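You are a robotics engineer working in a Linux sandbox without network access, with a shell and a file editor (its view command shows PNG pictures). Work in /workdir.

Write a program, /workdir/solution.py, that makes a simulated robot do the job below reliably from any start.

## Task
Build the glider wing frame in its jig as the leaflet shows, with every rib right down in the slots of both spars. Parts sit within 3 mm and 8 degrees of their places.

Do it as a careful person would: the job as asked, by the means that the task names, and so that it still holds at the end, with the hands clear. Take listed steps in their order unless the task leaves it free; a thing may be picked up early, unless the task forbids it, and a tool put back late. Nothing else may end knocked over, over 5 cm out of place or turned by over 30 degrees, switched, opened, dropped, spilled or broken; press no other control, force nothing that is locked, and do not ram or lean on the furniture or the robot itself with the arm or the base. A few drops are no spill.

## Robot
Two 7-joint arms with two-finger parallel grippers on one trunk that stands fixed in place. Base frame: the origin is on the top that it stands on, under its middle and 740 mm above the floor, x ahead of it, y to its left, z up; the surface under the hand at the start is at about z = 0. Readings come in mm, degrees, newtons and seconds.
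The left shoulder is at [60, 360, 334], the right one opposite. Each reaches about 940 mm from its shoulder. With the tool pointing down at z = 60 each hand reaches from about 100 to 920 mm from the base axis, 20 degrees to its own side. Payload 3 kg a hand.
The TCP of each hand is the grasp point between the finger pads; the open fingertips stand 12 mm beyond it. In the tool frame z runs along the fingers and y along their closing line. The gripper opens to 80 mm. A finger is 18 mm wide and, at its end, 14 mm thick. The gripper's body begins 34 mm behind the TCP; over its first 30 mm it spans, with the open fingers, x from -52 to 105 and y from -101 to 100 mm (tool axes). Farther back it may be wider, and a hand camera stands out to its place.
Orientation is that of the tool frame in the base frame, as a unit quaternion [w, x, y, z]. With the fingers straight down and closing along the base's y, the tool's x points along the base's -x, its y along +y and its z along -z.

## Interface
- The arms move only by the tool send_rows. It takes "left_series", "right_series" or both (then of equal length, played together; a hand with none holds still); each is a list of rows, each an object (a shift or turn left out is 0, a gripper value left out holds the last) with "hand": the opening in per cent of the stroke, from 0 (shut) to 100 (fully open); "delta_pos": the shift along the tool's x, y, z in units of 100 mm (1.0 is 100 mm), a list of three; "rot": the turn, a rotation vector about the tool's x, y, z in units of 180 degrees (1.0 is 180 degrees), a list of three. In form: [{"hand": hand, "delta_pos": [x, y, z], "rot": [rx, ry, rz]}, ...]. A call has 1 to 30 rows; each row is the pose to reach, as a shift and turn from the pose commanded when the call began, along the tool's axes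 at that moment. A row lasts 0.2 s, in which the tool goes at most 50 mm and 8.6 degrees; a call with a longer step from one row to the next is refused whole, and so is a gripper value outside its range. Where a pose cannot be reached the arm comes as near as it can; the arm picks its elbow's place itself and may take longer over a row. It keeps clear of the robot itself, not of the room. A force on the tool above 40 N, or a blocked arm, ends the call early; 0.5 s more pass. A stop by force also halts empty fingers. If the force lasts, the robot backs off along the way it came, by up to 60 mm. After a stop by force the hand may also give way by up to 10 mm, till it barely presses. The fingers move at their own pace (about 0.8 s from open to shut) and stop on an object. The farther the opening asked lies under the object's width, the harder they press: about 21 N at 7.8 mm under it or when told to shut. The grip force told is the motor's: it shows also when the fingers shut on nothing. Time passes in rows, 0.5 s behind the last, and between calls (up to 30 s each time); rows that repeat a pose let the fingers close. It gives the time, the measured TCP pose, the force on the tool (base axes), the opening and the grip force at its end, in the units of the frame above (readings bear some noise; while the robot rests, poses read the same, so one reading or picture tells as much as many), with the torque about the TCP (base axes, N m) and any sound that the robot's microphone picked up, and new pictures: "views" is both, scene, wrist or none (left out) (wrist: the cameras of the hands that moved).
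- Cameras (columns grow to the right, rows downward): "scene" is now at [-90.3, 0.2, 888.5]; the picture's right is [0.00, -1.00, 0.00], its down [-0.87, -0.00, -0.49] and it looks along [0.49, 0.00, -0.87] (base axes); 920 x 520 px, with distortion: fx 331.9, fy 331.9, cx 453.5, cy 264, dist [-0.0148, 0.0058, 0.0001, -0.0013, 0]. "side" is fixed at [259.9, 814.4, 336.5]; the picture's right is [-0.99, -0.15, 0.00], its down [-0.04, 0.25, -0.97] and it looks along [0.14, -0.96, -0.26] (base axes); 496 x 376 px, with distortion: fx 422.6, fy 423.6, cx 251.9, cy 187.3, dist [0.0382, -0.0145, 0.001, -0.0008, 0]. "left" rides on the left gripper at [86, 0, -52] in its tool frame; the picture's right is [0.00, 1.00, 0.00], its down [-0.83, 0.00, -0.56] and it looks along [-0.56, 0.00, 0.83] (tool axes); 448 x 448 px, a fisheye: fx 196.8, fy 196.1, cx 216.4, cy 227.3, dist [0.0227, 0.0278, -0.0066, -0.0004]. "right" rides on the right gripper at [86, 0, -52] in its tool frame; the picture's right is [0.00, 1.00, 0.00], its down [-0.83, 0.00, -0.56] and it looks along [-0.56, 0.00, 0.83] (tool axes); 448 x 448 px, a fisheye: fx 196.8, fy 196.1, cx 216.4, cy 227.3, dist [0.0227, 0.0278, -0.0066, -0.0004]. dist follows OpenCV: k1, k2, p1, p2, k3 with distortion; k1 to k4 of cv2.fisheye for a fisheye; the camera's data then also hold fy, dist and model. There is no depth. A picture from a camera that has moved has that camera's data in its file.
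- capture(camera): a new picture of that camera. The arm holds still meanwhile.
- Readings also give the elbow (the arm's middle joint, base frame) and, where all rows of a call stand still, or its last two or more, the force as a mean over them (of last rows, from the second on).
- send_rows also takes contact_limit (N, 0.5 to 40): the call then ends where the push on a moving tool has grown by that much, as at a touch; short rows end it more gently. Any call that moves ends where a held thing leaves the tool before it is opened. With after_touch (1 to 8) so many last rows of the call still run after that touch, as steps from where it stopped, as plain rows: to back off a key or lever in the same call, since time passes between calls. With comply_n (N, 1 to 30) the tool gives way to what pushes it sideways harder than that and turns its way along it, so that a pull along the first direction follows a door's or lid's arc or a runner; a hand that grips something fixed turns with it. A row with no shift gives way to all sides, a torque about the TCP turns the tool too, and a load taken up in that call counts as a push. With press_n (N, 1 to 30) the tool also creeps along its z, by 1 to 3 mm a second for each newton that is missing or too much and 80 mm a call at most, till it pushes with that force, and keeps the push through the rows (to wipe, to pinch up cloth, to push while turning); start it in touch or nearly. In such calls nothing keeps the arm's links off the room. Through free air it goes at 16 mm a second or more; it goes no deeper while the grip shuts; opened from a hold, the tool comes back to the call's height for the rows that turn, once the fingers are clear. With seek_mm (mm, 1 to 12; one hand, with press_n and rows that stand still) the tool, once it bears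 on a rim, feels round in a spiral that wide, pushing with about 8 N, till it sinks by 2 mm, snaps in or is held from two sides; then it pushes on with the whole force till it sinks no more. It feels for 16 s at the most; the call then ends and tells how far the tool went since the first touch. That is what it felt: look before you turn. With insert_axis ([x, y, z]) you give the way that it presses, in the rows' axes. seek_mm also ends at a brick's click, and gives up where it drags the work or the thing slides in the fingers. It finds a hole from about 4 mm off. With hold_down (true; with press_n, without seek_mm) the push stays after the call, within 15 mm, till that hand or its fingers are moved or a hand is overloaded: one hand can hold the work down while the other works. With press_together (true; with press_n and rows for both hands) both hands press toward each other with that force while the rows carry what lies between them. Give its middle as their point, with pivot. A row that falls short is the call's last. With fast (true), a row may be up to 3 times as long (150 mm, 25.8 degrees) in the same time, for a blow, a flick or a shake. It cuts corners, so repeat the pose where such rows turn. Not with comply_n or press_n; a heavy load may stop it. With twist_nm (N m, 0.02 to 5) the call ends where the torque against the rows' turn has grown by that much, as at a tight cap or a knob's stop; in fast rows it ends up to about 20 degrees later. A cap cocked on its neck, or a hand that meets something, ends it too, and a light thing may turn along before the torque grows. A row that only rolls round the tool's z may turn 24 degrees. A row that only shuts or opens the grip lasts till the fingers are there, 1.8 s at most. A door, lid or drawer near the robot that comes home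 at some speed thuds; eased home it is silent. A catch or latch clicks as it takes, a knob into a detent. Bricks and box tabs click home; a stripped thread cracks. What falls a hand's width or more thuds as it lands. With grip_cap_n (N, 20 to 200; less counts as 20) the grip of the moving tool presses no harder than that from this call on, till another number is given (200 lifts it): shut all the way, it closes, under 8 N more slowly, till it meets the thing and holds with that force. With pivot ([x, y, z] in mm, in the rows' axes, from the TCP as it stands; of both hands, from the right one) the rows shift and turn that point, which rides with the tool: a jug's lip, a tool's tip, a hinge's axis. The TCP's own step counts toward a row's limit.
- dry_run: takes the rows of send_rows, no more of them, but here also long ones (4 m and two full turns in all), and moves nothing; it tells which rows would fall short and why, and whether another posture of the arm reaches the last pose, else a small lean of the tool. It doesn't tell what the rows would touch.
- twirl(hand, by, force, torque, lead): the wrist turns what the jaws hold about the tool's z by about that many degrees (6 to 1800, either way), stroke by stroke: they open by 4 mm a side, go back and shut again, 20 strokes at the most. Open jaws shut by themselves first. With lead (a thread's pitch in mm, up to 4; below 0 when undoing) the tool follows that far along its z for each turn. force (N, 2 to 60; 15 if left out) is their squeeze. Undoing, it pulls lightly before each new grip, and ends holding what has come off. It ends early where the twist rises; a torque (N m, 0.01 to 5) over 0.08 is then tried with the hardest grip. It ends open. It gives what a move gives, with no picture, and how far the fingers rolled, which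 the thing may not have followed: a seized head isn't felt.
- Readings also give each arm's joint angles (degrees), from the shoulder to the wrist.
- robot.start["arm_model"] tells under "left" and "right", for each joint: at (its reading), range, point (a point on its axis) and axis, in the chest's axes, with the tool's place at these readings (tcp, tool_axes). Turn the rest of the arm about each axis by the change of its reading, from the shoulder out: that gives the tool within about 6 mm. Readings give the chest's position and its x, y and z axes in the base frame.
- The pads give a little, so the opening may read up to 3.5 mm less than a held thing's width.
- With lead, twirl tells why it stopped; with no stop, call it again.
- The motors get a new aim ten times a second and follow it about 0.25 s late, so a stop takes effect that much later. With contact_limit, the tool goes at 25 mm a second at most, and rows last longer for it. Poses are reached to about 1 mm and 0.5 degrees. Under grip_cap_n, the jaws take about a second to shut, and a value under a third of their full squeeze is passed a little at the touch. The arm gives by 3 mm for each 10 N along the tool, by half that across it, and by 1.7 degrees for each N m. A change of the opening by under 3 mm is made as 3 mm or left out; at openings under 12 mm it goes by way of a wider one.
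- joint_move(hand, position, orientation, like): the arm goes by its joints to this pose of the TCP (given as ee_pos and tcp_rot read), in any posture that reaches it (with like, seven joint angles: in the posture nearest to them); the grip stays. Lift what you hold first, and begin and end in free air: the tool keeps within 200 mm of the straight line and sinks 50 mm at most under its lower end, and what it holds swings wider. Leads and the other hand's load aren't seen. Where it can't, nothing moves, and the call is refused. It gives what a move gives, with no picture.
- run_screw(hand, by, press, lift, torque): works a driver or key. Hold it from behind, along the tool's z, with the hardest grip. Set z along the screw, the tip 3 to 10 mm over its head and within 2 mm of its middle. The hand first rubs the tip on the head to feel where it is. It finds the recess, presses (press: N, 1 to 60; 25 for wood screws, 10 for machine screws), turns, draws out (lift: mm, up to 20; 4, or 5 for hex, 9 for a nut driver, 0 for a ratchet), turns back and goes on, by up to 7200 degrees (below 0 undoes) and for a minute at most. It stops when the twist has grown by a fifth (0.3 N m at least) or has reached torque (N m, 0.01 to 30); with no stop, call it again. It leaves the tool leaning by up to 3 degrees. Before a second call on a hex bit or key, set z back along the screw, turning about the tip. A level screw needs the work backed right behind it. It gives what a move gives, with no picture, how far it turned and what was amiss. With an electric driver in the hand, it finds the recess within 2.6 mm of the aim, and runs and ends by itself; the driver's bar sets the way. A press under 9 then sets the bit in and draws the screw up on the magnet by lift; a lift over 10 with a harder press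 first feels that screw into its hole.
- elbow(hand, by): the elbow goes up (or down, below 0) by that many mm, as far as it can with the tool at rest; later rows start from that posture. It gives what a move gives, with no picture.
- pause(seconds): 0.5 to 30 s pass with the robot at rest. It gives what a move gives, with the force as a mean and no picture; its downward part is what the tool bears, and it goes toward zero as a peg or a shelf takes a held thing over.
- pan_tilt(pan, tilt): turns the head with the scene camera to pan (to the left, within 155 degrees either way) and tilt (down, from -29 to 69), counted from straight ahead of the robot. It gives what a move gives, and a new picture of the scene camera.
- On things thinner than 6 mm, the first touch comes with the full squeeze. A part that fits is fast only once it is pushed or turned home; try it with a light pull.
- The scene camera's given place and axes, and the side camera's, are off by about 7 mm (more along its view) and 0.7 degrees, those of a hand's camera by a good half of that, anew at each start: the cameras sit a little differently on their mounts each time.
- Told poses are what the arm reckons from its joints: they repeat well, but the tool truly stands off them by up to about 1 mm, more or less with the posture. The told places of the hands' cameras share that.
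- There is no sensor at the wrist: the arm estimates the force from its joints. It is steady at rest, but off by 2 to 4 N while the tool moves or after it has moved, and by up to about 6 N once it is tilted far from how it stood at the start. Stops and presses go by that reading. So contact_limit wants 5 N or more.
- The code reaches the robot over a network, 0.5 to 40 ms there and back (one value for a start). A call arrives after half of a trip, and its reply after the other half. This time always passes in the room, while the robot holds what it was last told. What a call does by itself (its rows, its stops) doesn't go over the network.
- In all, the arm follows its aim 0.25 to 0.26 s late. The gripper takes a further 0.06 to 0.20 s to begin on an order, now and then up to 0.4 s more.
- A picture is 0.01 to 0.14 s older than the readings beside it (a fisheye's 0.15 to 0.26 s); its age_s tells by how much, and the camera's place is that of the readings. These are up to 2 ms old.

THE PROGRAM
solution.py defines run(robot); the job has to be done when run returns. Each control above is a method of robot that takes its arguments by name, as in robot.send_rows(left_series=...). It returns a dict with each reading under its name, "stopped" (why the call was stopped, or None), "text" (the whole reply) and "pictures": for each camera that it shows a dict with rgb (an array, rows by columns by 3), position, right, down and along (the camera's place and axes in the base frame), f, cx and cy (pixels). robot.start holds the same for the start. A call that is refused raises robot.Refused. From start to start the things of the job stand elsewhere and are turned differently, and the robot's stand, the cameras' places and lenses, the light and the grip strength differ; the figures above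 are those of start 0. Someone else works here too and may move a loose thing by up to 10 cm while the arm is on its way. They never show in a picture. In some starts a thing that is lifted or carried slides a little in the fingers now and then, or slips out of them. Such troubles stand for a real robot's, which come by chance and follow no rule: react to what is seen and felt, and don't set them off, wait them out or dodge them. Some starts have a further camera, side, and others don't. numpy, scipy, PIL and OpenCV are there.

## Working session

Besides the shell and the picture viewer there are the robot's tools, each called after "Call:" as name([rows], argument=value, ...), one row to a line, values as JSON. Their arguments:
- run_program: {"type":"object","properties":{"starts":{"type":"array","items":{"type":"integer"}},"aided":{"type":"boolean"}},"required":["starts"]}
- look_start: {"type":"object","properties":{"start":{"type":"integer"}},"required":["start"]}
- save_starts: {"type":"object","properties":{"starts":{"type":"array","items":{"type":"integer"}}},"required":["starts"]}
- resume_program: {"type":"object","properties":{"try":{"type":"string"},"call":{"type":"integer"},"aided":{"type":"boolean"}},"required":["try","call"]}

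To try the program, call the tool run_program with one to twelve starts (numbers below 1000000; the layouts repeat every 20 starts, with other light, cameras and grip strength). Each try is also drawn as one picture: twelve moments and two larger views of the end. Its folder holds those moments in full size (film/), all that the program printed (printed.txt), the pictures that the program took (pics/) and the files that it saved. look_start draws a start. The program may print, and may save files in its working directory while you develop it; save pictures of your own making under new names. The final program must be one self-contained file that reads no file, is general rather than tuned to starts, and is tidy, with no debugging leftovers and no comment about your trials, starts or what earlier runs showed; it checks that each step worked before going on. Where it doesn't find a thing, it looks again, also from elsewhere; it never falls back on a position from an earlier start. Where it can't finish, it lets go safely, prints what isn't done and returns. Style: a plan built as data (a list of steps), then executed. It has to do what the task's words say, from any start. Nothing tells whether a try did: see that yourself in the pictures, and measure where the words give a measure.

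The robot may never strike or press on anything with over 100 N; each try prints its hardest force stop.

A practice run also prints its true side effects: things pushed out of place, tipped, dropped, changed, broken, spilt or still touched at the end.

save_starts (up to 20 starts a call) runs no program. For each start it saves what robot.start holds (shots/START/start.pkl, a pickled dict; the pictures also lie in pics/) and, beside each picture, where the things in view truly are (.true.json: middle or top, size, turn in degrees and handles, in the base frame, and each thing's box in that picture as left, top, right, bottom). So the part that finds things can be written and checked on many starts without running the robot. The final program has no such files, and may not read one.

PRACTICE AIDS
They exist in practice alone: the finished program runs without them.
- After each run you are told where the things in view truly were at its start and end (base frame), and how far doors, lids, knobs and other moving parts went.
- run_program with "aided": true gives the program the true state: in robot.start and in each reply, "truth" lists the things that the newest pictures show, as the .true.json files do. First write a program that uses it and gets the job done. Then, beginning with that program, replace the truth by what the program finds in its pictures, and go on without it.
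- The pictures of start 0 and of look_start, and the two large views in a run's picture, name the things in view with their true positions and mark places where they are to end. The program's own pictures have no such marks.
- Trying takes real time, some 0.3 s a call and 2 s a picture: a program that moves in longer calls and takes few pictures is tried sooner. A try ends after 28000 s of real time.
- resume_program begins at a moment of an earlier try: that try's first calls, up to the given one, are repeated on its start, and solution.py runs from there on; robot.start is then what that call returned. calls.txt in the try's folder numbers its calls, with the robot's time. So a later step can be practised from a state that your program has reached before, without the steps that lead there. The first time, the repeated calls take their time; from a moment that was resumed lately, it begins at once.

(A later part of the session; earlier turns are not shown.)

```bash
cd /workdir && wc -l src/*.py && cat src/a_geometry.py src/b_vision.py
```

```text
  195 src/a_geometry.py
  323 src/b_vision.py
  202 src/c_kit.py
  157 src/d_arm.py
  661 src/e_bench.py
   51 src/f_plan.py
 1589 total
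import copy
import itertools
from dataclasses import dataclass

import cv2
import numpy as np
from scipy.ndimage import gaussian_filter1d
from scipy.optimize import least_squares
from scipy.spatial import ConvexHull
from scipy.spatial.transform import Rotation
from scipy.stats import qmc

# ---------------------------------------------------------------- geometry (mm, degrees)

X, Y, Z = np.eye(3)


def turn(axis, degrees):
    return Rotation.from_rotvec(np.radians(degrees) * np.asarray(axis, float)).as_matrix()


def unit(v):
    return v / (np.linalg.norm(v, axis=-1, keepdims=True) + 1e-12)


def dot(a, b):
    return np.einsum('...i,...i', a, b)


def ramp(value, low, high):
    return np.clip((value - low) / (high - low), 0, 1)


class Pose:
    """A rigid motion: first the turn R, then the shift p."""

    def __init__(self, p=(0, 0, 0), R=np.eye(3)):
        self.p, self.R = np.array(p, float), np.array(R, float)

    def __call__(self, points):
        return np.asarray(points, float) @ self.R.T + self.p

    def __mul__(self, other):
        return Pose(self(other.p), self.R @ other.R)

    def inv(self):
        return Pose(-self.R.T @ self.p, self.R.T)

    def shifted(self, by):
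        return Pose(self.p + by, self.R)

    def nudged(self, step):
        """Moved along and about its own axes: three shifts, three turns."""
        return self * Pose(step[:3], Rotation.from_rotvec(np.radians(step[3:6])).as_matrix())

    def to(self, other):
        """The step for nudged() that leads to the other pose."""
        d = self.inv() * other
        return np.r_[d.p, np.degrees(Rotation.from_matrix(d.R).as_rotvec())]

    def off(self, other):
        """Distance and angle to the other pose."""
        return np.linalg.norm(self.to(other).reshape(2, 3), axis=1)

    @property
    def yaw(self):
        return float(np.degrees(np.arctan2(self.R[1, 0], self.R[0, 0])))


class Prism:
    """An outline in its frame's x-z plane (counter-clockwise), drawn out along y from y0 to y1."""

    def __init__(self, outline, y0, y1, frame=Pose()):
        self.outline, self.frame = np.array(outline, float), frame
        self.low = np.insert(self.outline.min(0), 1, y0)
        self.high = np.insert(self.outline.max(0), 1, y1)
        self.hull = ConvexHull(self.outline).equations
        self.mask = np.zeros(np.ceil((self.high - self.low)[::-2] * 4 + 9).astype(int), np.uint8)
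        cv2.fillPoly(self.mask, [np.round((self.outline - self.low[::2] + 1) * 64).astype(np.int32)], 1, shift=4)
        self.mask = cv2.erode(self.mask, np.ones((3, 3), np.uint8))

    def blocks(self, start, end):
        """Which of the sight lines from the points start to the point end pass through it."""
        way = np.where(np.abs(end - start) < 1e-6, 1e-6, end - start)
        a, b = (self.low + 0.2 - start) / way, (self.high - 0.2 - start) / way
        enter, leave = np.minimum(a, b).max(1).clip(0), np.maximum(a, b).min(1).clip(None, 1)
        hit = enter < leave
        if hit.any():
            t = enter[hit, None] + (leave - enter)[hit, None] * np.linspace(0, 1, 24)
            inside = start[hit, None] + way[hit, None] * t[..., None]
            cell = np.round((inside - self.low + 1) * 4).astype(int)
            hit[hit] = self.mask[cell[..., 2], cell[..., 0]].any(1)
        return hit

    def edges(self, spacing):
        """Rows of a point on an edge, the edge's direction and the normals of its two faces; and a weight for each row.

        A long straight edge weighs no more than one of 16 points.
        """
        corners = np.insert(self.outline, 1, 0, axis=1)
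        sides = np.roll(corners, -1, 0) - corners
        normals = np.cross(Y, unit(sides))
        y0, y1 = self.low[1], self.high[1]
        edges = []
        for corner, side, normal, before in zip(corners, sides, normals, np.roll(normals, 1, 0)):
            n = int(round(np.linalg.norm(side) / spacing))
            edges += [[(corner + (i + 0.5) / n * side + y * Y, unit(side), normal, s * Y) for i in range(n)] for y, s in ((y0, -1), (y1, 1))]
            n = max(int(12.5 / spacing), int(round((y1 - y0) / spacing)), 1)
            edges.append([(corner + y * Y, Y, normal, before) for y in np.linspace(y0, y1, n + 2)[1:-1]])
        rows = np.array([row for edge in edges for row in edge]) @ self.frame.R.T
        rows[:, 0] += self.frame.p
        return rows, [min(1, 16 / len(edge)) for edge in edges for _ in edge]

    def skin(self, spacing):
        """Points spread evenly over the surface, and the normals there."""
        def spread(width, height):
            return qmc.Halton(2, scramble=False).random(int(width * height / spacing**2)) * (width, height)

        size, corners = self.high - self.low, np.insert(np.r_[self.outline, self.outline[:1]], 1, 0, axis=1)
        sides = np.diff(corners, axis=0)
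        begins = np.r_[0, np.cumsum(np.linalg.norm(sides, axis=1))]
        rows = [((self.low[0] + x, y, self.low[2] + z), s * Y) for x, z in spread(*size[::2]) if self.mask[int(4 * z + 4.5), int(4 * x + 4.5)]
                for y, s in ((self.low[1], -1), (self.high[1], 1))]
        for way, y in spread(begins[-1], size[1]):
            n = np.searchsorted(begins, way, side='right') - 1
            rows.append((corners[n] + (way - begins[n]) * unit(sides[n]) + (self.low[1] + y) * Y, np.cross(Y, unit(sides[n]))))
        points, normals = np.array(rows).transpose(1, 0, 2)
        return self.frame(points), normals @ self.frame.R.T


def box(x0, x1, y0, y1, z0, z1, frame=Pose()):
    return Prism([(x0, z0), (x1, z0), (x1, z1), (x0, z1)], y0, y1, frame)


class Shape:
    """A body made of prisms, with points along its edges."""

    def __init__(self, *prisms, spacing=2.5):
        self.prisms = prisms
        rows, self.weight = map(np.concatenate, zip(*[prism.edges(spacing) for prism in prisms]))
        self.points, self.along, self.face_a, self.face_b = rows.transpose(1, 0, 2)

    def lengthwise(self):
        """The shape for a view along it: edges that run with the view, close to its middle, do not count."""
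        return self.weighted((np.abs(self.along[:, 1]) > 0.9) | (np.abs(self.points[:, 1]) > 10))

    def crosswise(self):
        """The shape with more weight on its slots and ends, which tell which way round it lies."""
        return self.weighted(1 + 2 * (np.abs(self.along[:, 0]) < 0.5))

    def weighted(self, factors):
        shape = copy.copy(self)
        shape.weight = self.weight * factors
        return shape


def joined(bodies):
    """One shape made of the bodies, a list of (shape, pose)."""
    return Shape(*[Prism(p.outline, p.low[1], p.high[1], pose * p.frame) for shape, pose in bodies for p in shape.prisms])


def hidden(points, eye, bodies):
    """Which points are hidden from the eye by the bodies."""
    out = np.zeros(len(points), bool)
    for shape, pose in bodies:
        for prism in shape.prisms:
            back = (pose * prism.frame).inv()
            out |= prism.blocks(back(points), back(eye))
    return out


def clearance(points, bodies):
    """About the least distance from the points to the hulls of the bodies' prisms; below 0 where they overlap."""
    least = np.inf
    for shape, pose in bodies:
        for prism in shape.prisms:
            local = (pose * prism.frame).inv()(points)
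            beyond = np.maximum(prism.low - local, local - prism.high)
            to_box = np.linalg.norm(beyond.clip(0), axis=1) + beyond.max(1).clip(None, 0)
            if to_box.min() < least:
                least = min(least, np.maximum(to_box, (local[:, ::2] @ prism.hull[:, :2].T + prism.hull[:, 2]).max(1)).min())
    return least


def between(start, end, pace, turn_pace):
    """Evenly spaced poses from start (left out) to end, at most pace and turn_pace apart."""
    step = start.to(end)
    count = int(np.ceil(max(*(start.off(end) / (pace, turn_pace)), 1)))
    return [start.nudged(step * (n + 1) / count) for n in range(count)]


def path(start, goals, pace, turn_pace):
    return [pose for a, b in zip((start, *goals), goals) for pose in between(a, b, pace, turn_pace)]


# ---------------------------------------------------------------- vision


@dataclass(frozen=True)
class Paint:
    """A colour: its tint under white light, and its brightness against the surroundings."""
    tint: tuple
    leeway: float
    darkest: float = 0.0
    brightest: float = 99.0


class View:
    """A picture in linear light, with its lens and the camera's pose (axes: right, down, along)."""

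    def __init__(self, picture):
        self.pose = Pose(picture['position'], np.c_[picture['right'], picture['down'], picture['along']])
        self.focal = np.array([picture['f'], picture.get('fy', picture['f'])])
        self.centre = np.array([picture['cx'], picture['cy']])
        self.dist = np.asarray(picture['dist'], float)
        self.fisheye = picture.get('model') == 'fisheye'
        self.rgb = np.asarray(picture['rgb'], np.uint8)
        self.light = cv2.GaussianBlur((self.rgb.astype(np.float32) / 255) ** 2.2, (0, 0), 0.7) + 5e-4
        self.covers = []

    def project(self, points):
        x, y, z = np.moveaxis(self.pose.inv()(points), -1, 0)
        k = self.dist
        if self.fisheye:
            r = np.hypot(x, y) + 1e-9
            t = np.minimum(np.arctan2(r, z), 1.6)
            s = t * (1 + t**2 * (k[0] + t**2 * (k[1] + t**2 * (k[2] + t**2 * k[3])))) / r
            u, v = x * s, y * s
        else:
            x, y = (np.clip(c / np.maximum(z, 1.0), -2, 2) for c in (x, y))
            r2 = x * x + y * y
            s = 1 + r2 * (k[0] + r2 * (k[1] + r2 * k[4]))
            u = x * s + 2 * k[2] * x * y + k[3] * (r2 + 2 * x * x)
            v = y * s + k[2] * (r2 + 2 * y * y) + 2 * k[3] * x * y
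        return np.stack([u, v], -1) * self.focal + self.centre

    def inside(self, pixels):
        height, width = self.rgb.shape[:2]
        ok = (pixels > 3).all(-1) & (pixels < (width - 4, height - 4)).all(-1)
        return ok & (np.linalg.norm(pixels - self.centre, axis=-1) < (1.1 if self.fisheye else 2) * self.focal[0])

    def shows(self, points, bodies):
        """Which points are in the picture and hidden neither by the hand nor by the bodies."""
        ok = self.inside(self.project(points))
        ok[ok] = ~hidden(points[ok], self.pose.p, self.covers + bodies)
        return ok

    def read(self, pixels, image):
        """The image's values at these pixels, in the pixels' shape."""
        flat = pixels.reshape(-1, 2).astype(np.float32)
        grid = np.resize(flat, (len(flat) // 1024 + 1, 1024, 2))
        values = cv2.remap(image, grid, None, cv2.INTER_LINEAR, borderMode=cv2.BORDER_REPLICATE)
        return values.reshape(grid.shape[0] * 1024, -1)[:len(flat)].reshape(pixels.shape[:-1] + image.shape[2:])

    def likeness(self, paint):
        """An image, 0 to 1, of how much each pixel looks like the paint."""
        level = self.light.mean(2)
        tint = self.light / level[..., None]
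        greyish = (np.ptp(tint, axis=2) < 0.8) & (tint[..., 1] < 1.1) & (level > 0.01) & (level < 0.8)
        tint = tint / np.median(tint[greyish], axis=0)
        tint = tint / tint.mean(2, keepdims=True) - 1
        wanted = np.array(paint.tint) - 1
        strength = np.clip(tint @ wanted / (wanted @ wanted + 1e-6), 0.65, 1.5)
        miss = np.linalg.norm(tint - strength[..., None] * wanted, axis=2)
        window = 2 * int(70 * self.focal[0] / max(self.pose.p[2] * 1.2, 100)) + 1
        around = cv2.medianBlur((255 * level.clip(0, 1) ** (1 / 2.2)).astype(np.uint8), window)
        contrast = level / ((around / 255) ** 2.2 + 1e-3)
        lit = ramp(contrast, 0.7 * paint.darkest, paint.darkest + 1e-3) * ramp(-contrast, -1.8 * paint.brightest, -paint.brightest)
        return (lit * np.exp(-((miss / paint.leeway) ** 2))).astype(np.float32)

    def uncovered(self, bodies):
        """An image that is 0 where the hand or the bodies are, and 1 elsewhere."""
        height, width = self.rgb.shape[:2]
        pixels = np.stack(np.meshgrid(np.arange(1.0, width + 1, 3), np.arange(1.0, height + 1, 3)), -1)
        lens = cv2.fisheye if self.fisheye else cv2
        rays = lens.undistortPoints(((pixels - self.centre) / self.focal).reshape(-1, 1, 2), np.eye(3), self.dist)[:, 0]
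        far = self.pose(2000 * unit(np.c_[rays, np.ones(len(rays))]))
        free = ~hidden(far, self.pose.p, self.covers + bodies).reshape(pixels.shape[:2])
        return cv2.erode(free.repeat(3, 0).repeat(3, 1)[:height, :width].astype(np.uint8), np.ones((3, 3), np.uint8))

    def evidence(self, paint, bodies):
        """An image of three layers, all 0 on the bodies: for or against the paint, and twice the direction of edges as cosine and sine."""
        light = 116 * self.light / (cv2.GaussianBlur(self.light.mean(2), (0, 0), 4)[..., None] + 0.004) ** 0.55
        down, right = np.gradient(light, axis=(0, 1))
        double = ((right + 1j * down) ** 2).sum(2)
        double *= ramp(np.abs(double) ** 0.5, 1.5, 5) / (np.abs(double) + 1e-6)
        shown = self.uncovered(bodies) * self.inside(np.indices(double.shape[::-1]).T)
        return (np.dstack([self.likeness(paint) - 0.35, double.real, double.imag]) * shown[..., None]).astype(np.float32)


def sweep(views, paint, probes, others, centre, span, cell, yaws, lifts=(0,)):
    """Slides a pattern of probes (x, y, z, weight) over the table, within span of the centre.

    Returns the peaks, best first, as (score, pose).
    """
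    images = [view.likeness(paint) * view.uncovered(others) for view in views]
    n, margin = int(span / cell), int(np.hypot(*probes[:, :2].T).max() / cell) + 2
    ticks = cell * np.arange(-n - margin, n + margin + 1)
    ground = np.stack(np.meshgrid(centre[0] + ticks, centre[1] + ticks, [0.0], indexing='ij'), -1)[:, :, 0]
    layers = {}

    def layer(z):
        if z not in layers:
            pixels = [view.project(ground + z * Z) for view in views]
            inside = [view.inside(p) for view, p in zip(views, pixels)]
            total = sum(view.read(p, image) * ok for view, p, image, ok in zip(views, pixels, images, inside))
            layers[z] = (total / np.maximum(sum(inside), 1)).astype(np.float32)
        return layers[z]

    poses = list(itertools.product(lifts, yaws))
    best, which = np.full((2 * n + 1,) * 2, -9, np.float32), np.zeros((2 * n + 1,) * 2, int)
    for number, (lift, yaw) in enumerate(poses):
        score = np.zeros_like(best)
        cells = np.round(probes[:, :3] @ turn(Z, yaw).T[:, :2] / cell).astype(int) + margin
        for (i, j), (z, weight) in zip(cells, probes[:, 2:]):
            score = cv2.scaleAdd(layer(cell * round((z + lift) / cell))[i:i + 2 * n + 1, j:j + 2 * n + 1], weight, score)
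        which[score > best] = number
        best = np.maximum(best, score)
    peaks = np.argwhere((best == cv2.dilate(best, np.ones((9, 9), np.uint8))) & (best > 0.1))
    found = []
    for i, j in sorted(peaks, key=lambda ij: -best[tuple(ij)])[:60]:
        lift, yaw = poses[which[i, j]]
        found.append((float(best[i, j]), Pose(ground[i + margin, j + margin] + lift * Z, turn(Z, yaw))))
    return found


def settle(kind, pose, views, maps, spread, rounds):
    """Draws poses of a part about this one, round by round nearer to those in which it covers its paint and lies on edges.

    maps: what View.evidence() gives for each view. spread: how far each of the six steps, about the part's middle, may be off.
    Returns the merit and the pose.
    """
    draw, mean, scatter = np.random.default_rng(0), np.zeros(6), np.diag(np.square(spread))
    centred, shape, some = pose * Pose(kind.middle), kind.shape.crosswise(), slice(None, None, len(kind.shape.points) // 150 | 1)
    for _ in range(rounds):
        steps = draw.multivariate_normal(mean, scatter, 150)
        turns = (centred.R @ Rotation.from_rotvec(np.radians(steps[:, 3:])).as_matrix()).transpose(0, 2, 1)
        skin, edge = ((points - kind.middle) @ turns + centred(steps[:, None, :3]) for points in (kind.skin[0], shape.points[some]))
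        facing, along, face_a, face_b = (vectors @ turns for vectors in (kind.skin[1], shape.along[some], shape.face_a[some], shape.face_b[some]))
        merit = 0.05 * edge[..., 2].min(1).clip(None, 0)
        for view, evidence in zip(views, maps):
            painted = dot(facing, unit(view.pose.p - skin)).clip(0) * view.read(view.project(skin), evidence)[..., 0]
            a, b = (dot(face, unit(view.pose.p - edge)) > 0 for face in (face_a, face_b))
            pixels = view.project(edge)
            u, v = np.moveaxis(unit(view.project(edge + along) - pixels), -1, 0)
            _, cos, sin = np.moveaxis(view.read(pixels, evidence), -1, 0)
            weight = shape.weight[some] * ((a != b) + 0.3 * (a & b))
            merit += (3 * painted.mean(1) + (weight * ((v * v - u * u) * cos - 2 * u * v * sin)).sum(1) / weight.sum(1)) / len(views)
        best = np.argsort(-merit)[:20]
        mean, scatter = steps[best].mean(0), 0.7 * np.cov(steps[best].T) + 0.3 * scatter
    return merit[best].mean(), centred.nudged(mean) * Pose(-kind.middle)


def image_normals(view, points, along):
    pixels = view.project(points)
    tangent = unit(view.project(points + 0.2 * along) - pixels)
    return pixels, np.stack([-tangent[..., 1], tangent[..., 0]], -1)


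def summit(values, steps, best):
    """Where each row of values peaks, to a fraction of a step, given the index best of its top."""
    left, top, right = (values[np.arange(len(best)), best + i] for i in (-1, 0, 1))
    return steps[best] + 0.5 * (steps[1] - steps[0]) * ((left - right) / (left - 2 * top + right - 1e-9)).clip(-1, 1), top


def profiles(view, pixels, normals, steps):
    """The light along each normal, scaled so that its differences count about as grey levels do."""
    light = view.read(pixels[:, None] + normals[:, None] * steps[:, None], view.light)
    return 116 * light / (light.mean((1, 2), keepdims=True) + 0.004) ** 0.55


def edge_profiles(view, pixels, normals, reach):
    """Offsets (px) along the normals, the change of colour at each, and where that change peaks."""
    steps = np.arange(-reach - 1.0, reach + 1.01, 0.5)
    light = profiles(view, pixels, normals, steps)
    slope = np.linalg.norm(light[:, 2:] - light[:, :-2], axis=2)
    peaks = np.pad((slope[:, 1:-1] >= slope[:, :-2]) & (slope[:, 1:-1] >= slope[:, 2:]), ((0, 0), (1, 1)))
    return steps[1:-1], slope, peaks


def find_edges(view, pixels, normals, reach):
    """Offset (px) and strength of the best colour edge along each normal."""
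    steps, slope, peaks = edge_profiles(view, pixels, normals, reach)
    merit = peaks * np.sqrt(slope) * np.exp(-0.5 * (steps / reach) ** 2)
    offset, strength = summit(slope, steps, merit.argmax(1).clip(1))
    return offset, strength * peaks.any(1)


def find_lines(view, pixels, normals, reach):
    """Offset (px) and strength of the clearest thin line along each normal."""
    steps = np.arange(-reach - 4.0, reach + 4.01, 0.5)
    beside = normals[:, ::-1] * (1, -1)
    light = gaussian_filter1d(np.mean([profiles(view, pixels + s * beside, normals, steps) for s in (-1, 0, 1)], 0), 2, axis=1)
    mid = light[:, 7:-7]
    ridge = np.sqrt(((mid - light[:, :-14]) * (mid - light[:, 14:])).sum(2).clip(0))
    return summit(ridge, steps[7:-7], ridge[:, 1:-1].argmax(1) + 1)


def seen_edges(shape, pose, view, others):
    """The shape's edge points that the view shows.

    Returns their pixels, their outward normals, how far each of the six steps moves them along these,
    which of them lie on the silhouette, and their weights.
    """
    sight = unit(pose.inv()(view.pose.p) - shape.points)
    a, b = (sight * shape.face_a).sum(1), (sight * shape.face_b).sum(1)
    rim = (a > 0) != (b > 0)
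    crease = (np.minimum(a, b) > 0.2) & ((shape.face_a * shape.face_b).sum(1) < 0.6)
    index = np.flatnonzero((rim | crease) & (np.abs((sight * shape.along).sum(1)) < 0.97))
    index = index[view.shows(pose(shape.points[index] + 0.4 * sight[index]), [(shape, pose)] + others)]
    points = shape.points[index]
    pixels, normals = image_normals(view, pose(points), shape.along[index] @ pose.R.T)
    outward = view.project(pose(points + 0.1 * (shape.face_a + shape.face_b)[index])) - pixels
    normals[(normals * outward).sum(1) < 0] *= -1
    slope = [((view.project(pose.nudged(0.01 * e)(points)) - pixels) * normals).sum(1) / 0.01 for e in np.eye(6)]
    return pixels, normals, np.stack(slope, 1), rim[index], shape.weight[index]


def align(shape, paint, pose, views, others, spans, blur=1.0, doubt=0.01):
    """Tries a grid of steps, up to spans either way, for the shape that lies best on edges and round the paint.

    doubt is what a step to the end of a span costs.
    """
    count = min(41, int(3e4 ** (1 / np.count_nonzero(spans)))) | 1
    steps = np.array(list(itertools.product(*[np.linspace(-span, span, count if span else 1) for span in spans])), np.float32)
    score = -doubt * ((steps / np.maximum(spans, 1e-3)) ** 2).sum(1)
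    for view in views:
        pixels, normals, slope, rim, worth = seen_edges(shape, pose, view, others)
        offsets, change, peaks = edge_profiles(view, pixels, normals, 40)
        painted = view.read(pixels[:, None] + normals[:, None] * offsets[:, None], view.likeness(paint))
        enclosed = rim[:, None] * (np.roll(painted, 4, 1) - np.roll(painted, -4, 1))
        merit = gaussian_filter1d(5 * blur * peaks * ramp(change, 2, 8) + 0.5 * enclosed, 2 * blur, axis=1)
        for row, moves in zip(merit * worth[:, None], slope):
            score += np.interp(steps @ moves, offsets, row) / max(worth.sum(), 50)
    return pose.nudged(steps[score.argmax()])


def refine(shape, pose, views, others, freedom, reaches=(3, 2, 2, 1.5, 1.5)):
    """Fits the shape's edges to the views. freedom: how far each of the six steps may be off.

    Returns the pose and the share of its edges that the views bear out.
    """
    first, freedom = pose, np.maximum(np.asarray(freedom, float), 1e-3)
    for reach in reaches:
        found = []
        for view in views:
            pixels, normals, slope, _, worth = seen_edges(shape, pose, view, others)
            found.append((slope, worth, *find_edges(view, pixels, normals, reach)))
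        slope, worth, offset, strength = map(np.concatenate, zip(*found))
        step, drift = np.zeros(6), first.to(pose)
        for _ in range(4):
            miss = offset - slope @ step
            weight = worth * ramp(strength, 2, 10) / (1 + (miss / (0.25 * reach)) ** 2) ** 2
            step = np.linalg.solve((slope.T * weight) @ slope + np.diag(freedom**-2), (slope.T * weight) @ offset - drift / freedom**2)
        pose = pose.nudged(step)
    return pose, worth[(np.abs(miss) < 0.8) & (strength > 3)].sum() / max(worth.sum(), 20 * len(views))


def make_out(kind, views, guesses, masks, others):
    """Looks for a part, however it lies, within two hands' widths of the first of the guesses.

    Returns poses that it may have, the likeliest first, each with how well it fits.
    """
    maps = [view.evidence(kind.paint, masks) for view in views]
    coarse, fine = ([cv2.GaussianBlur(image, (0, 0), blur) for image in maps] for blur in (2.5, 1))
    peaks = []
    for probes, lifts, count in ((kind.bar, range(4, 50, 8), 4), (kind.pattern - (*kind.middle, 0), range(12, 45, 8), 6)):
        for _, peak in sweep(views, kind.paint, probes, masks, guesses[0](kind.middle), 150, 2, range(0, 180, 2), lifts)[:12]:
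            if len(peaks) < count and all(np.linalg.norm(other.inv()(peak.p) * (0.3, 1, 0)) > 10 for other in peaks):
                peaks.append(peak)
    poses = guesses + [peak * Pose(-R @ kind.middle, R) for peak in peaks for R in kind.tumbles]
    spread = np.array((8, 4, 4, 15, 500 / kind.length, 500 / kind.length))
    for images, scale, rounds, keep in ((coarse, 1, 2, 16), (coarse, 0.7, 4, 6)):
        fits = sorted((settle(kind, pose, views, images, scale * spread, rounds) for pose in poses), key=lambda fit: -fit[0])
        poses = []
        for _, pose in fits:
            if len(poses) < keep and not any(kind.alike(pose, other) for other in poses):
                poses.append(pose)
    fits = []
    for pose in poses:
        pose = align(kind.painted, kind.paint, pose, views, others + [(kind.shape, pose)], (20, 0, 0, 0, 0, 0))
        merit, pose = settle(kind, pose, views, fine, 0.3 * spread, 6)
        pose, share = refine(kind.shape.crosswise(), pose, views, others, np.r_[2, 2, 2, spread[3:] / 3])
        fits.append((pose, (share + merit) / 2))
    return sorted(fits, key=lambda fit: -fit[1])


def fit_lines(lines, pose, views, others, freedom, camera_freedom, reaches):
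    """Fits printed lines (points, directions) to the views, and with them the camera's seat on its mount.

    The views' poses are corrected. Returns the pose and the share of the lines that was found.
    """
    leeway = np.maximum(np.r_[freedom, camera_freedom], 1e-3)
    told = [view.pose for view in views]

    def settle(steps):
        for view, at in zip(views, told):
            view.pose = at.nudged(steps[6:])
        return pose.nudged(steps[:6])

    def misses(steps):
        at = settle(steps)
        return np.concatenate([((view.project(at(points)) - pixels) * normals).sum(1) * weight
                               for view, (points, pixels, normals, weight) in zip(views, found)] + [0.2 * steps / leeway])

    steps = np.zeros(12)
    for reach in reaches:
        at, found = settle(steps), []
        for view in views:
            points, along = (a[view.shows(at(lines[0]), others)] for a in lines)
            pixels, normals = image_normals(view, at(points), along @ at.R.T)
            offset, strength = find_lines(view, pixels, normals, reach)
            found.append((points, pixels + offset[:, None] * normals, normals, ramp(strength, 1, 4)))
        steps = least_squares(misses, steps, x_scale=leeway, loss='cauchy', f_scale=reach / 6, max_nfev=25).x
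    matched = (np.abs(misses(steps)[:-12]) < 0.8) & (np.concatenate([f[3] for f in found]) > 0.5)
    return settle(steps), matched.sum() / max(len(matched), 50)
```

```bash
cd /workdir && cat src/c_kit.py src/d_arm.py
```

```text
# ---------------------------------------------------------------- the kit, as measured

ORANGE = Paint((2.45, 0.49, 0.07), 0.35, darkest=0.25)
WHITE = Paint((1.0, 1.0, 1.0), 0.25, darkest=1.7)
BLUE = Paint((0.19, 0.65, 2.16), 0.4)
YELLOW = Paint((1.85, 1.1, 0.05), 0.25)
GREEN = Paint((0.7, 1.25, 1.05), 0.14)
LIGHT_WOOD = Paint((1.45, 1.02, 0.53), 0.2, darkest=0.4)
DARK_WOOD = Paint((1.95, 0.75, 0.3), 0.35, brightest=0.6)
BLACK = Paint((1.0, 1.0, 1.0), 0.45, brightest=0.35)
INK = Paint((0.85, 1.1, 1.05), 0.4, brightest=0.55)

# The jig's frame: the origin is on the board, in the middle of the main spar's line; x points to the rear spar.
BOARD_HEIGHT = 9.0
REAR_AT, TUBE_AT, TUBE_SEAT = 62.0, 22.0, 19.0
STATIONS = {30: 200, 90: 180, 150: 160}


def slot(at, width, mouth, floor):
    """Outline of a slot with a chamfered mouth, as met when going round the part."""
    s = np.sign(floor - mouth)
    side = [(width / 2 + 0.8, mouth), (width / 2, mouth + 1.2 * s), (width / 2, floor)]
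    return [(at - s * a, b) for a, b in side] + [(at + s * a, b) for a, b in side[::-1]]


def spar_shape(height):
    slots = [p for at in (150, 90, 30, -30, -90, -150) for p in slot(at, 6.8, height, height / 2)]
    return Shape(Prism([(-170, 0), (170, 0), (170, height)] + slots + [(-170, height)], -2.5, 2.5))


def rib_top(x, chord, height):
    """Height of a rib's upper edge at x behind its main notch."""
    s = np.clip(x / chord + 0.3, 0, 1)
    nose = 0.3 + 0.7 * np.sqrt(np.clip(1 - (1 - s / 0.3) ** 2, 0, 1))
    tail = 0.03 + 9.7 * (0.2969 * s**0.5 - 0.126 * s - 0.3516 * s**2 + 0.2843 * s**3 - 0.1015 * s**4)
    return height * np.where(s < 0.3, nose, tail) + np.interp(s, (0, 0.07, 0.25, 0.43, 0.8, 1), (-0.15, -0.4, 0, -0.25, 0, 0.4))


def rib_shape(chord, height):
    s = np.array([0, .004, .012, .025, .05, .08, .12, .17, .23, .3, .37, .45, .55, .65, .75, .85, .93, 1])
    x = (s - 0.3) * chord
    under = [(a, 0.3 * height * (1 - np.sqrt(1 - (1 - b / 0.17) ** 2))) for a, b in zip(x, s) if 0 < b < 0.18]
    top = [(a, rib_top(a, chord, height)) for a in x[::-1] if abs(a - TUBE_AT) > 7]
    notch = slot(TUBE_AT, 8.8, rib_top(TUBE_AT, chord, height), TUBE_SEAT)
    top = [p for p in top if p[0] > TUBE_AT] + notch + [p for p in top if p[0] < TUBE_AT]
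    return Shape(Prism(under + slot(0, 5.8, 0, 10.3) + slot(REAR_AT, 5.8, 0, 7.3) + [(x[-1], 0)] + top, -3, 3))


def strokes(*ends):
    """Points and directions along printed lines, each given by its two ends."""
    rows = [(p, unit(np.subtract(b, a))) for a, b in ends for p in np.linspace(a, b, int(np.linalg.norm(np.subtract(b, a)) / 5) + 1)]
    return np.array(rows).transpose(1, 0, 2)


def pattern(yes, no):
    """Probes for sweep(): places that have the paint, and places that have not."""
    return np.array([(*p, 1 / len(yes)) for p in yes] + [(*p, -1 / len(no)) for p in no])


def rectangle(x0, x1, y0, y1, z, step=20):
    xs, ys = (np.arange(a + step / 2, b, step) for a, b in ((x0, x1), (y0, y1)))
    return [(x, y, z) for x in xs for y in (y0, y1)] + [(x, y, z) for x in (x0, x1) for y in ys]


def top_pattern(shape):
    """Probes along the top of an upright part, beside it and beyond its ends."""
    x, y, z = shape.points.T
    ridge = [(at, z[np.abs(x - at) < 4].max()) for at in np.linspace(x.min() + 4, x.max() - 4, 14)]
    beyond = [(at + s * d, top) for s, (at, top) in ((-1, ridge[0]), (1, ridge[-1])) for d in (11, 15, 19, 23)]

    def pairs(places, apart):
        return [(at, s * apart, top) for at, top in places for s in (-1, 1)]

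    return pattern(pairs(ridge, 0.6 * y.max()), pairs(ridge[::2], y.max() + 7) + pairs(beyond, 0.6 * y.max()))


def borders(panels, scale):
    """Points along the borders of the leaflet's panels, drawn to this scale about their middles."""
    corners = np.array(panels, float)
    corners = scale * corners + (1 - scale) * corners.mean(1, keepdims=True)
    points = np.concatenate([corners + t * (np.roll(corners, 1, 1) - corners) for t in (0.2, 0.5, 0.8)])
    return SHEET(np.insert(points.reshape(-1, 2), 2, 0, axis=1))


JIG_SHAPE = Shape(box(-75, 155, -195, 195, -BOARD_HEIGHT, 0), spacing=20)
JIG_RIM = Shape(*[box(x, x + 5, -195, 195, -BOARD_HEIGHT, 0) for x in (-75, 150)], spacing=1000)
JIG_PATTERN = pattern(rectangle(-63, 143, -183, 183, 0, 40) + [(x, y, 0) for x in (-10, 10, 23, 52, 72, 85) for y in (-60, 0, 60)],
                      rectangle(-73, 153, -193, 193, 0, 40) + [(x, y, 0) for x in (0, REAR_AT) for y in range(-160, 161, 40)])
JIG_LINES = strokes(*[((a, s * y, 0), (b, s * y, 0)) for y, chord in STATIONS.items() for s in (-1, 1)
                      for a, b in ((5 - 0.3 * chord, -8), (8, 54), (70, 0.7 * chord - 5))],
                    *[((x, a, 0), (x, b, 0)) for x in (0, REAR_AT) for a, b in ((-82, -38), (-22, 22), (38, 82))])

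# Beyond the racks the hands stay above the height of a carton, and they never leave the bench sideways.
KEEP_OUT = Shape(*[box(-900, 900, *sorted((s * near, s * 1500)), -100, top) for s in (-1, 1) for near, top in ((415, 45), (475, 1500))],
                 spacing=1000)

# The leaflet's frame: the origin is on the table, under the middle of the sheet's foot; x points away from the reader.
SHEET = Pose((0, 0, 6), turn(Y, -60))
LEAFLET_SHAPE = Shape(box(0, 300, -210, 210, -120, 0, SHEET), box(0, 193, -210, 210, 0, 4), spacing=20)
DARK_PANELS = [[(225, 196), (262, 167), (226, 75), (190, 103)], [(50, 62), (86, 31), (50, -61), (14, -30)],
               [(79, -75), (79, -192), (12, -192), (12, -75)]]
LEAFLET_PATTERN = pattern(borders(DARK_PANELS, 0.85), borders(DARK_PANELS, 1.15))


CUBE_TURNS = Rotation.create_group('O').as_matrix().round()


@dataclass(eq=False)
class Kind:
    """A kind of part. Its frame: x along it, y across it, z up from its underside."""
    name: str
    paint: Paint
    shape: Shape    # the first prism bears the paint
    count: int
    width: float    # between the fingers
    grip: tuple     # where the TCP is on it
    openings: tuple
    leans: tuple    # (pitch, roll) that the hand may have on it, the best first
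    reversible: bool = True

    def __post_init__(self):
        self.painted = Shape(self.shape.prisms[0])
        self.pattern = top_pattern(self.painted)
        low, high = self.painted.points.min(0), self.painted.points.max(0)
        self.middle, self.length = (low + high) / 2, high[0] - low[0]
        self.skin = self.shape.prisms[0].skin(7)
        xs, beyond = np.linspace(-0.45, 0.45, 14) * self.length, [s * (self.length / 2 + d) for s in (-1, 1) for d in (10, 15, 20, 25)]
        self.bar = pattern([(x, 0, 0) for x in xs], [(x, y, 0) for x in xs[::2] for y in (-30, 30)] + [(x, 0, 0) for x in beyond])
        self.slender = self.length > 100
        self.sides = [R for R in CUBE_TURNS if R[0, 0] or not self.slender]
        self.tumbles = [R @ turn(X if self.slender else Z, half) for R in self.sides if R[0, 0] >= 0 or not self.reversible for half in (0, 45)]
        self.stations = np.arange(10, self.length - (5 if self.reversible else 30), 16) - self.length / 2 if self.slender else [0]

    def turned(self, pose, yaw):
        """The pose turned about the part's middle."""
        return pose * Pose(self.middle - turn(Z, yaw) @ self.middle, turn(Z, yaw))

    def twins(self, pose):
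        """The poses in which the part looks the same as in this one."""
        return [pose, self.turned(pose, 180)] if self.reversible else [pose]

    def upright(self, pose):
        """The part standing in a rack or on the board, with the place and the turn of this pose."""
        R = turn(Z, pose.yaw)
        return Pose((pose(self.middle) - R @ self.middle) * (1, 1, 0) + BOARD_HEIGHT * Z, R)

    def apart(self, pose, other):
        """How far apart, seen from above, the part's middles are in two poses."""
        return np.linalg.norm((pose(self.middle) - other(self.middle))[:2])

    def alike(self, pose, other):
        """Whether the part lies about the same in two poses, but for a shift along itself."""
        shift = (pose(self.middle) - other(self.middle)) @ pose.R
        return np.linalg.norm(shift[1:]) < 4 and any(twin.off(other)[1] < 15 for twin in self.twins(pose))

    def squared(self, pose):
        """The pose itself; but of a square part the face that lies most nearly up is taken for the top."""
        R = pose.R @ turn(X, -90 * round(np.arctan2(pose.R[2, 1], pose.R[2, 2]) / (np.pi / 2)))
        return Pose(pose(self.middle) - R @ self.middle, R) if self.middle[2] == self.width / 2 else pose

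    def needs_turning(self, held):
        """Whether one hand alone cannot stand up a part that is held so."""
        return self.slender and held.R[2, 2] > -0.5

    def hold(self, R, station):
        """A hold with the tool's axes R, this far along the part from its middle.

        Returns the pose, in the part's frame, of fingertips that just reach both faces to be gripped; and the width between these.
        """
        tips = Pose(self.middle + station * X, R)
        points = tips.inv()(self.shape.points)
        _, y, z = points[np.abs(points[:, 0]) < 9].T
        return tips * Pose((0, (y.min() + y.max()) / 2, max(z[y < y.min() + 1].min(), z[y > y.max() - 1].min()))), np.ptp(y)

    def next_hold(self, held):
        """The hold by which the other hand takes over a part that is held so: a quarter turn nearer its top. None if there is no room."""
        x, _, z = held.inv().R.T
        way = np.sign(x[0])
        station = held.inv().p[0] - self.middle[0] - way * (70 + 110 * max(0, way * z[0]))
        side = max((R for R in self.sides if R[0, 0] == way and abs(R[:, 2] @ z) < 0.5), key=lambda R: R[2, 2])
        return self.hold(side @ turn(Y, 180), station) if self.stations[0] <= station <= self.stations[-1] else None


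def rib_kind(name, paint, chord, height):
    return Kind(name, paint, rib_shape(chord, height), 2, 6, (3.5, 0, 30), (20,), ((14, 0), (19, 0), (7, 0)), reversible=False)


ACROSS = Pose(R=turn(Z, 90))
ROLLS = tuple((0, side * roll) for roll in (0, 8, 14, 19, 23, 27) for side in (1, -1))
SADDLE_SHAPE = Shape(Prism([(-20, 0)] + slot(0, 5.8, 0, 15) + [(20, 0), (20, 17), (-20, 17)], -26, 26, ACROSS),
                     box(-10.5, 10.5, -6, 6, 17, 35), box(-15, 15, -6, 6, 17, 20), box(-14.5, 14.5, -2.5, 2.5, 38, 40))

MAIN_SPAR = Kind('main spar', LIGHT_WOOD, spar_shape(20), 1, 5, (0, 0, 20), (22, 27), ROLLS)
REAR_SPAR = Kind('rear spar', DARK_WOOD, spar_shape(14), 1, 5, (0, 0, 14), (22, 16), ROLLS)
ORANGE_RIB = rib_kind('orange rib', ORANGE, 200, 31)
WHITE_RIB = rib_kind('white rib', WHITE, 180, 29)
BLUE_RIB = rib_kind('blue rib', BLUE, 160, 27)
TUBE = Kind('carbon tube', BLACK, Shape(box(-170, 170, -4, 4, 0, 8)), 1, 8, (0, 0, 15), (18, 14, 12), ROLLS)
SADDLE = Kind('servo saddle', YELLOW, SADDLE_SHAPE, 1, 12, (0, 0, 34), (34,), ((0, 0), (10, 0), (-10, 0), (-20, 0)))
KINDS = [MAIN_SPAR, REAR_SPAR, ORANGE_RIB, WHITE_RIB, BLUE_RIB, TUBE, SADDLE]


# ---------------------------------------------------------------- the arms

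HAND_POINTS = Shape(
    Prism([(-102, -100), (102, -100), (102, -48), (98, -39), (88, -33.5), (-88, -33.5), (-98, -39), (-102, -48)], -26, 26, ACROSS),
    Prism([(26, -100), (108, -85), (108, -45), (72, -45)], -15, 15),
    box(-54, -26, -16, 16, -84, -42),
    Prism([(50 * np.cos(a), 50 * np.sin(a)) for a in np.radians(range(0, 360, 45))], -260, -100, Pose(R=turn(X, 90))),
    spacing=12).points
WRIST_RADIUS = 140
ROWS_TO_STOP = 3
FINGER_POINTS = Shape(Prism([(0, 12), (0, -34), (26, -34), (26, -28), (14, -5), (14, 12)], -9, 9, ACROSS), spacing=3).points


def finger_points(opening):
    one = FINGER_POINTS + Y * opening / 2
    return np.r_[one, one * (1, -1, 1)]


def hand_cover(gap):
    """Palm and fingers as they hide things from the hand's camera, a little generous."""
    sections = [(11, gap / 2 - 0.3, gap / 2 + 17, -10, 13.5), (12, gap / 2 + 1, gap / 2 + 28, -36, -9)]
    fingers = [box(-half, half, *sorted((s * inner, s * outer)), z0, z1) for half, inner, outer, z0, z1 in sections for s in (-1, 1)]
    return Shape(*fingers, box(-30, 26, -104, 104, -110, -31), spacing=100)


def attitude(yaw=0, pitch=0, roll=0):
    """The tool pointing down, then turned and leant. Unturned, it has its camera on the robot's side."""
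    return turn(Z, yaw) @ turn(Y, pitch) @ turn(X, roll) @ turn(Y, 180)


def heading(tool):
    return float(np.degrees(np.arctan2(-tool.R[0, 1], tool.R[1, 1])))


class Trouble(Exception):
    """Something did not go as planned."""


class Arm:
    """One arm: its readings, the pose it was last sent to, its camera and what it holds."""

    def __init__(self, robot, side):
        self.robot, self.side = robot, side
        self.sign = 1 if side == 'left' else -1
        self.shoulder, self.bias = np.array([60, 360 * self.sign, 334]), np.zeros(3)
        self.read(robot.start)
        self.aim = self.pose
        self.mount = self.pose.inv() * View(robot.start['pictures'][side]).pose
        self.kind = self.held = self.dropped = None

    def read(self, reply):
        w, *xyz = reply[f'{self.side}_tcp_rot']
        self.pose = Pose(reply[f'{self.side}_ee_pos'] + self.bias, Rotation.from_quat([*xyz, w]).as_matrix())
        self.push = reply[f'{self.side}_force'][2]
        self.gap = reply[f'{self.side}_finger_gap']
        self.joints = list(reply[f'{self.side}_joint angles'])
        self.elbow_out = self.sign * (reply[f'{self.side}_elbow'][1] - self.shoulder[1])

    def correct(self, shift):
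        """Shifts all readings, so that both arms agree on where things are."""
        self.bias, self.pose, self.aim = self.bias + shift, self.pose.shifted(shift), self.aim.shifted(shift)

    def twist(self, tool):
        """About the last joint's angle in this pose."""
        x, y, _ = tool.p - self.shoulder
        return (self.sign * (heading(tool) - np.degrees(np.arctan2(y, x))) + 225) % 360 - 225

    def wrist(self, tool):
        flange, axis = tool((0, 0, -210)), tool.R[:, 2]
        return flange + 88 * unit(np.cross(axis, np.cross(self.shoulder - flange, axis)))

    def strain(self, tool):
        """By how many mm or degrees the pose lies outside the arm's easy reach, in which the upper arm hardly leans back."""
        reach, twist = self.wrist(tool) - self.shoulder, self.twist(tool)
        span = np.linalg.norm(reach)
        back = np.degrees(np.arcsin(reach[2] / span) + np.arccos(np.clip((span**2 - 47600) / (653 * span), -1, 1))) - 75
        return max(0, 235 - span, span - 690, back - 14, twist - 115, -195 - twist)

    def send(self, poses, opening=None, **options):
        """Sends the tool through the poses, one to a row, and returns the last reply."""
        hand, way = {} if opening is None else {'hand': opening / 0.8}, [self.aim] + poses
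        for first in range(0, len(poses), 30):
            some = poses[first:first + 30]
            rows = [{'delta_pos': (step[:3] / 100).tolist(), 'rot': (step[3:] / 180).tolist(), **hand} for step in map(self.aim.to, some)]
            reply = self.robot.send_rows(**{f'{self.side}_series': rows}, **options)
            self.read(reply)
            self.aim = self.pose if reply['stopped'] or 'press_n' in options else some[-1]
            if reply['stopped']:
                break
        if self.kind and self.gap < 2:
            row = np.argmin([self.pose.off(pose)[0] for pose in way])
            self.dropped, self.kind = (self.kind, way[max(row - ROWS_TO_STOP, 0)] * self.held), None
            raise Trouble(f'the {self.dropped[0].name} has slipped out of the fingers')
        return reply

    def move(self, *goals, pace=45, opening=None, **options):
        """Moves through free air by way of the goals, and checks that the hand has arrived."""
        stopped = self.send(path(self.aim, goals, pace, 8), opening, **options)['stopped']
        if stopped or (self.aim.off(self.pose) > (4, 3)).any():
            self.aim = self.pose
            raise Trouble(f'the {self.side} hand did not arrive ({stopped or "out of reach"})')
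        self.aim = self.aim.nudged(0.4 * self.aim.to(self.pose))

    def cruise(self, goals, pace, opening):
        """Moves a long way in stages, between which it keeps the elbow from swinging out."""
        poses = path(self.aim, goals, 0.9 * pace, 7.2)
        while poses:
            _, lift, roll = self.joints[:3]
            if self.elbow_out > 22 or (abs(roll) > 35 and lift < 20):
                self.unwind(20 if lift > 5 else 0)
            count = int(np.clip((45 - self.elbow_out) / 6, 3, 12))
            self.move(*poses[:count], pace=pace, opening=opening)
            poses = poses[count:]

    def unwind(self, lean):
        """Turns the upper arm so that the elbow leans this far inward, away from the room's walls, when the arm reaches out."""
        swing, lift, roll = self.joints[:3]
        inward = lean * self.sign
        if abs(roll - inward) > 10:
            x, y, z, w = Rotation.from_matrix(self.aim.R).as_quat().tolist()
            self.read(self.robot.joint_move(hand=self.side, position=(self.aim.p - self.bias).tolist(), orientation=[w, x, y, z],
                                            like=[swing + roll - inward, lift, inward] + self.joints[3:]))

    def grip(self, opening):
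        self.send([self.aim] * 4, opening)

    def let_go(self, opening, away):
        self.kind = None
        self.grip(opening)
        self.move(self.aim.shifted(2 * unit(away)), self.aim.shifted(away), pace=15)

    def look(self):
        view = View(self.send([self.aim] * 2, views='wrist')['pictures'][self.side])
        view.pose, view.covers = self.pose * self.mount, [(hand_cover(self.gap), self.pose)]
        return view

    def press(self, home, goal, force):
        """Sinks straight toward home, till goal mm above it or till it pushes with the force.

        Under a push the arm gives outward from its shoulder, so the aim leans against that.
        Takes the push off again and returns the height reached.
        """
        rows, ease = (2, 0.5) if self.kind else (4, 2.0)
        free, drift, outward = self.push, np.zeros(3), unit((home.p - self.shoulder) * (1, 1, 0))
        asked = height = self.pose.p[2] - home.p[2]
        while height > goal + 0.7 and asked > goal - 12 and self.push - free < force:
            asked -= np.clip(min(height - goal, 0.3 * (force + 2 - self.push + free)), 1.2, 3)
            drift = (drift - 0.5 * (self.pose.p - home.p) * (1, 1, 0)).clip(-1, 1)
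            step = self.aim.to(home.shifted(drift - 0.12 * max(self.push - free, 0) * outward + asked * Z))
            stopped = self.send([self.aim.nudged(step * (n + 1) / rows) for n in range(rows)])['stopped']
            height = min(height, self.pose.p[2] - home.p[2])
            if stopped:
                break
        self.send(between(self.aim, Pose(self.pose.p + ease * Z, self.aim.R), 3, 8))
        return height
```

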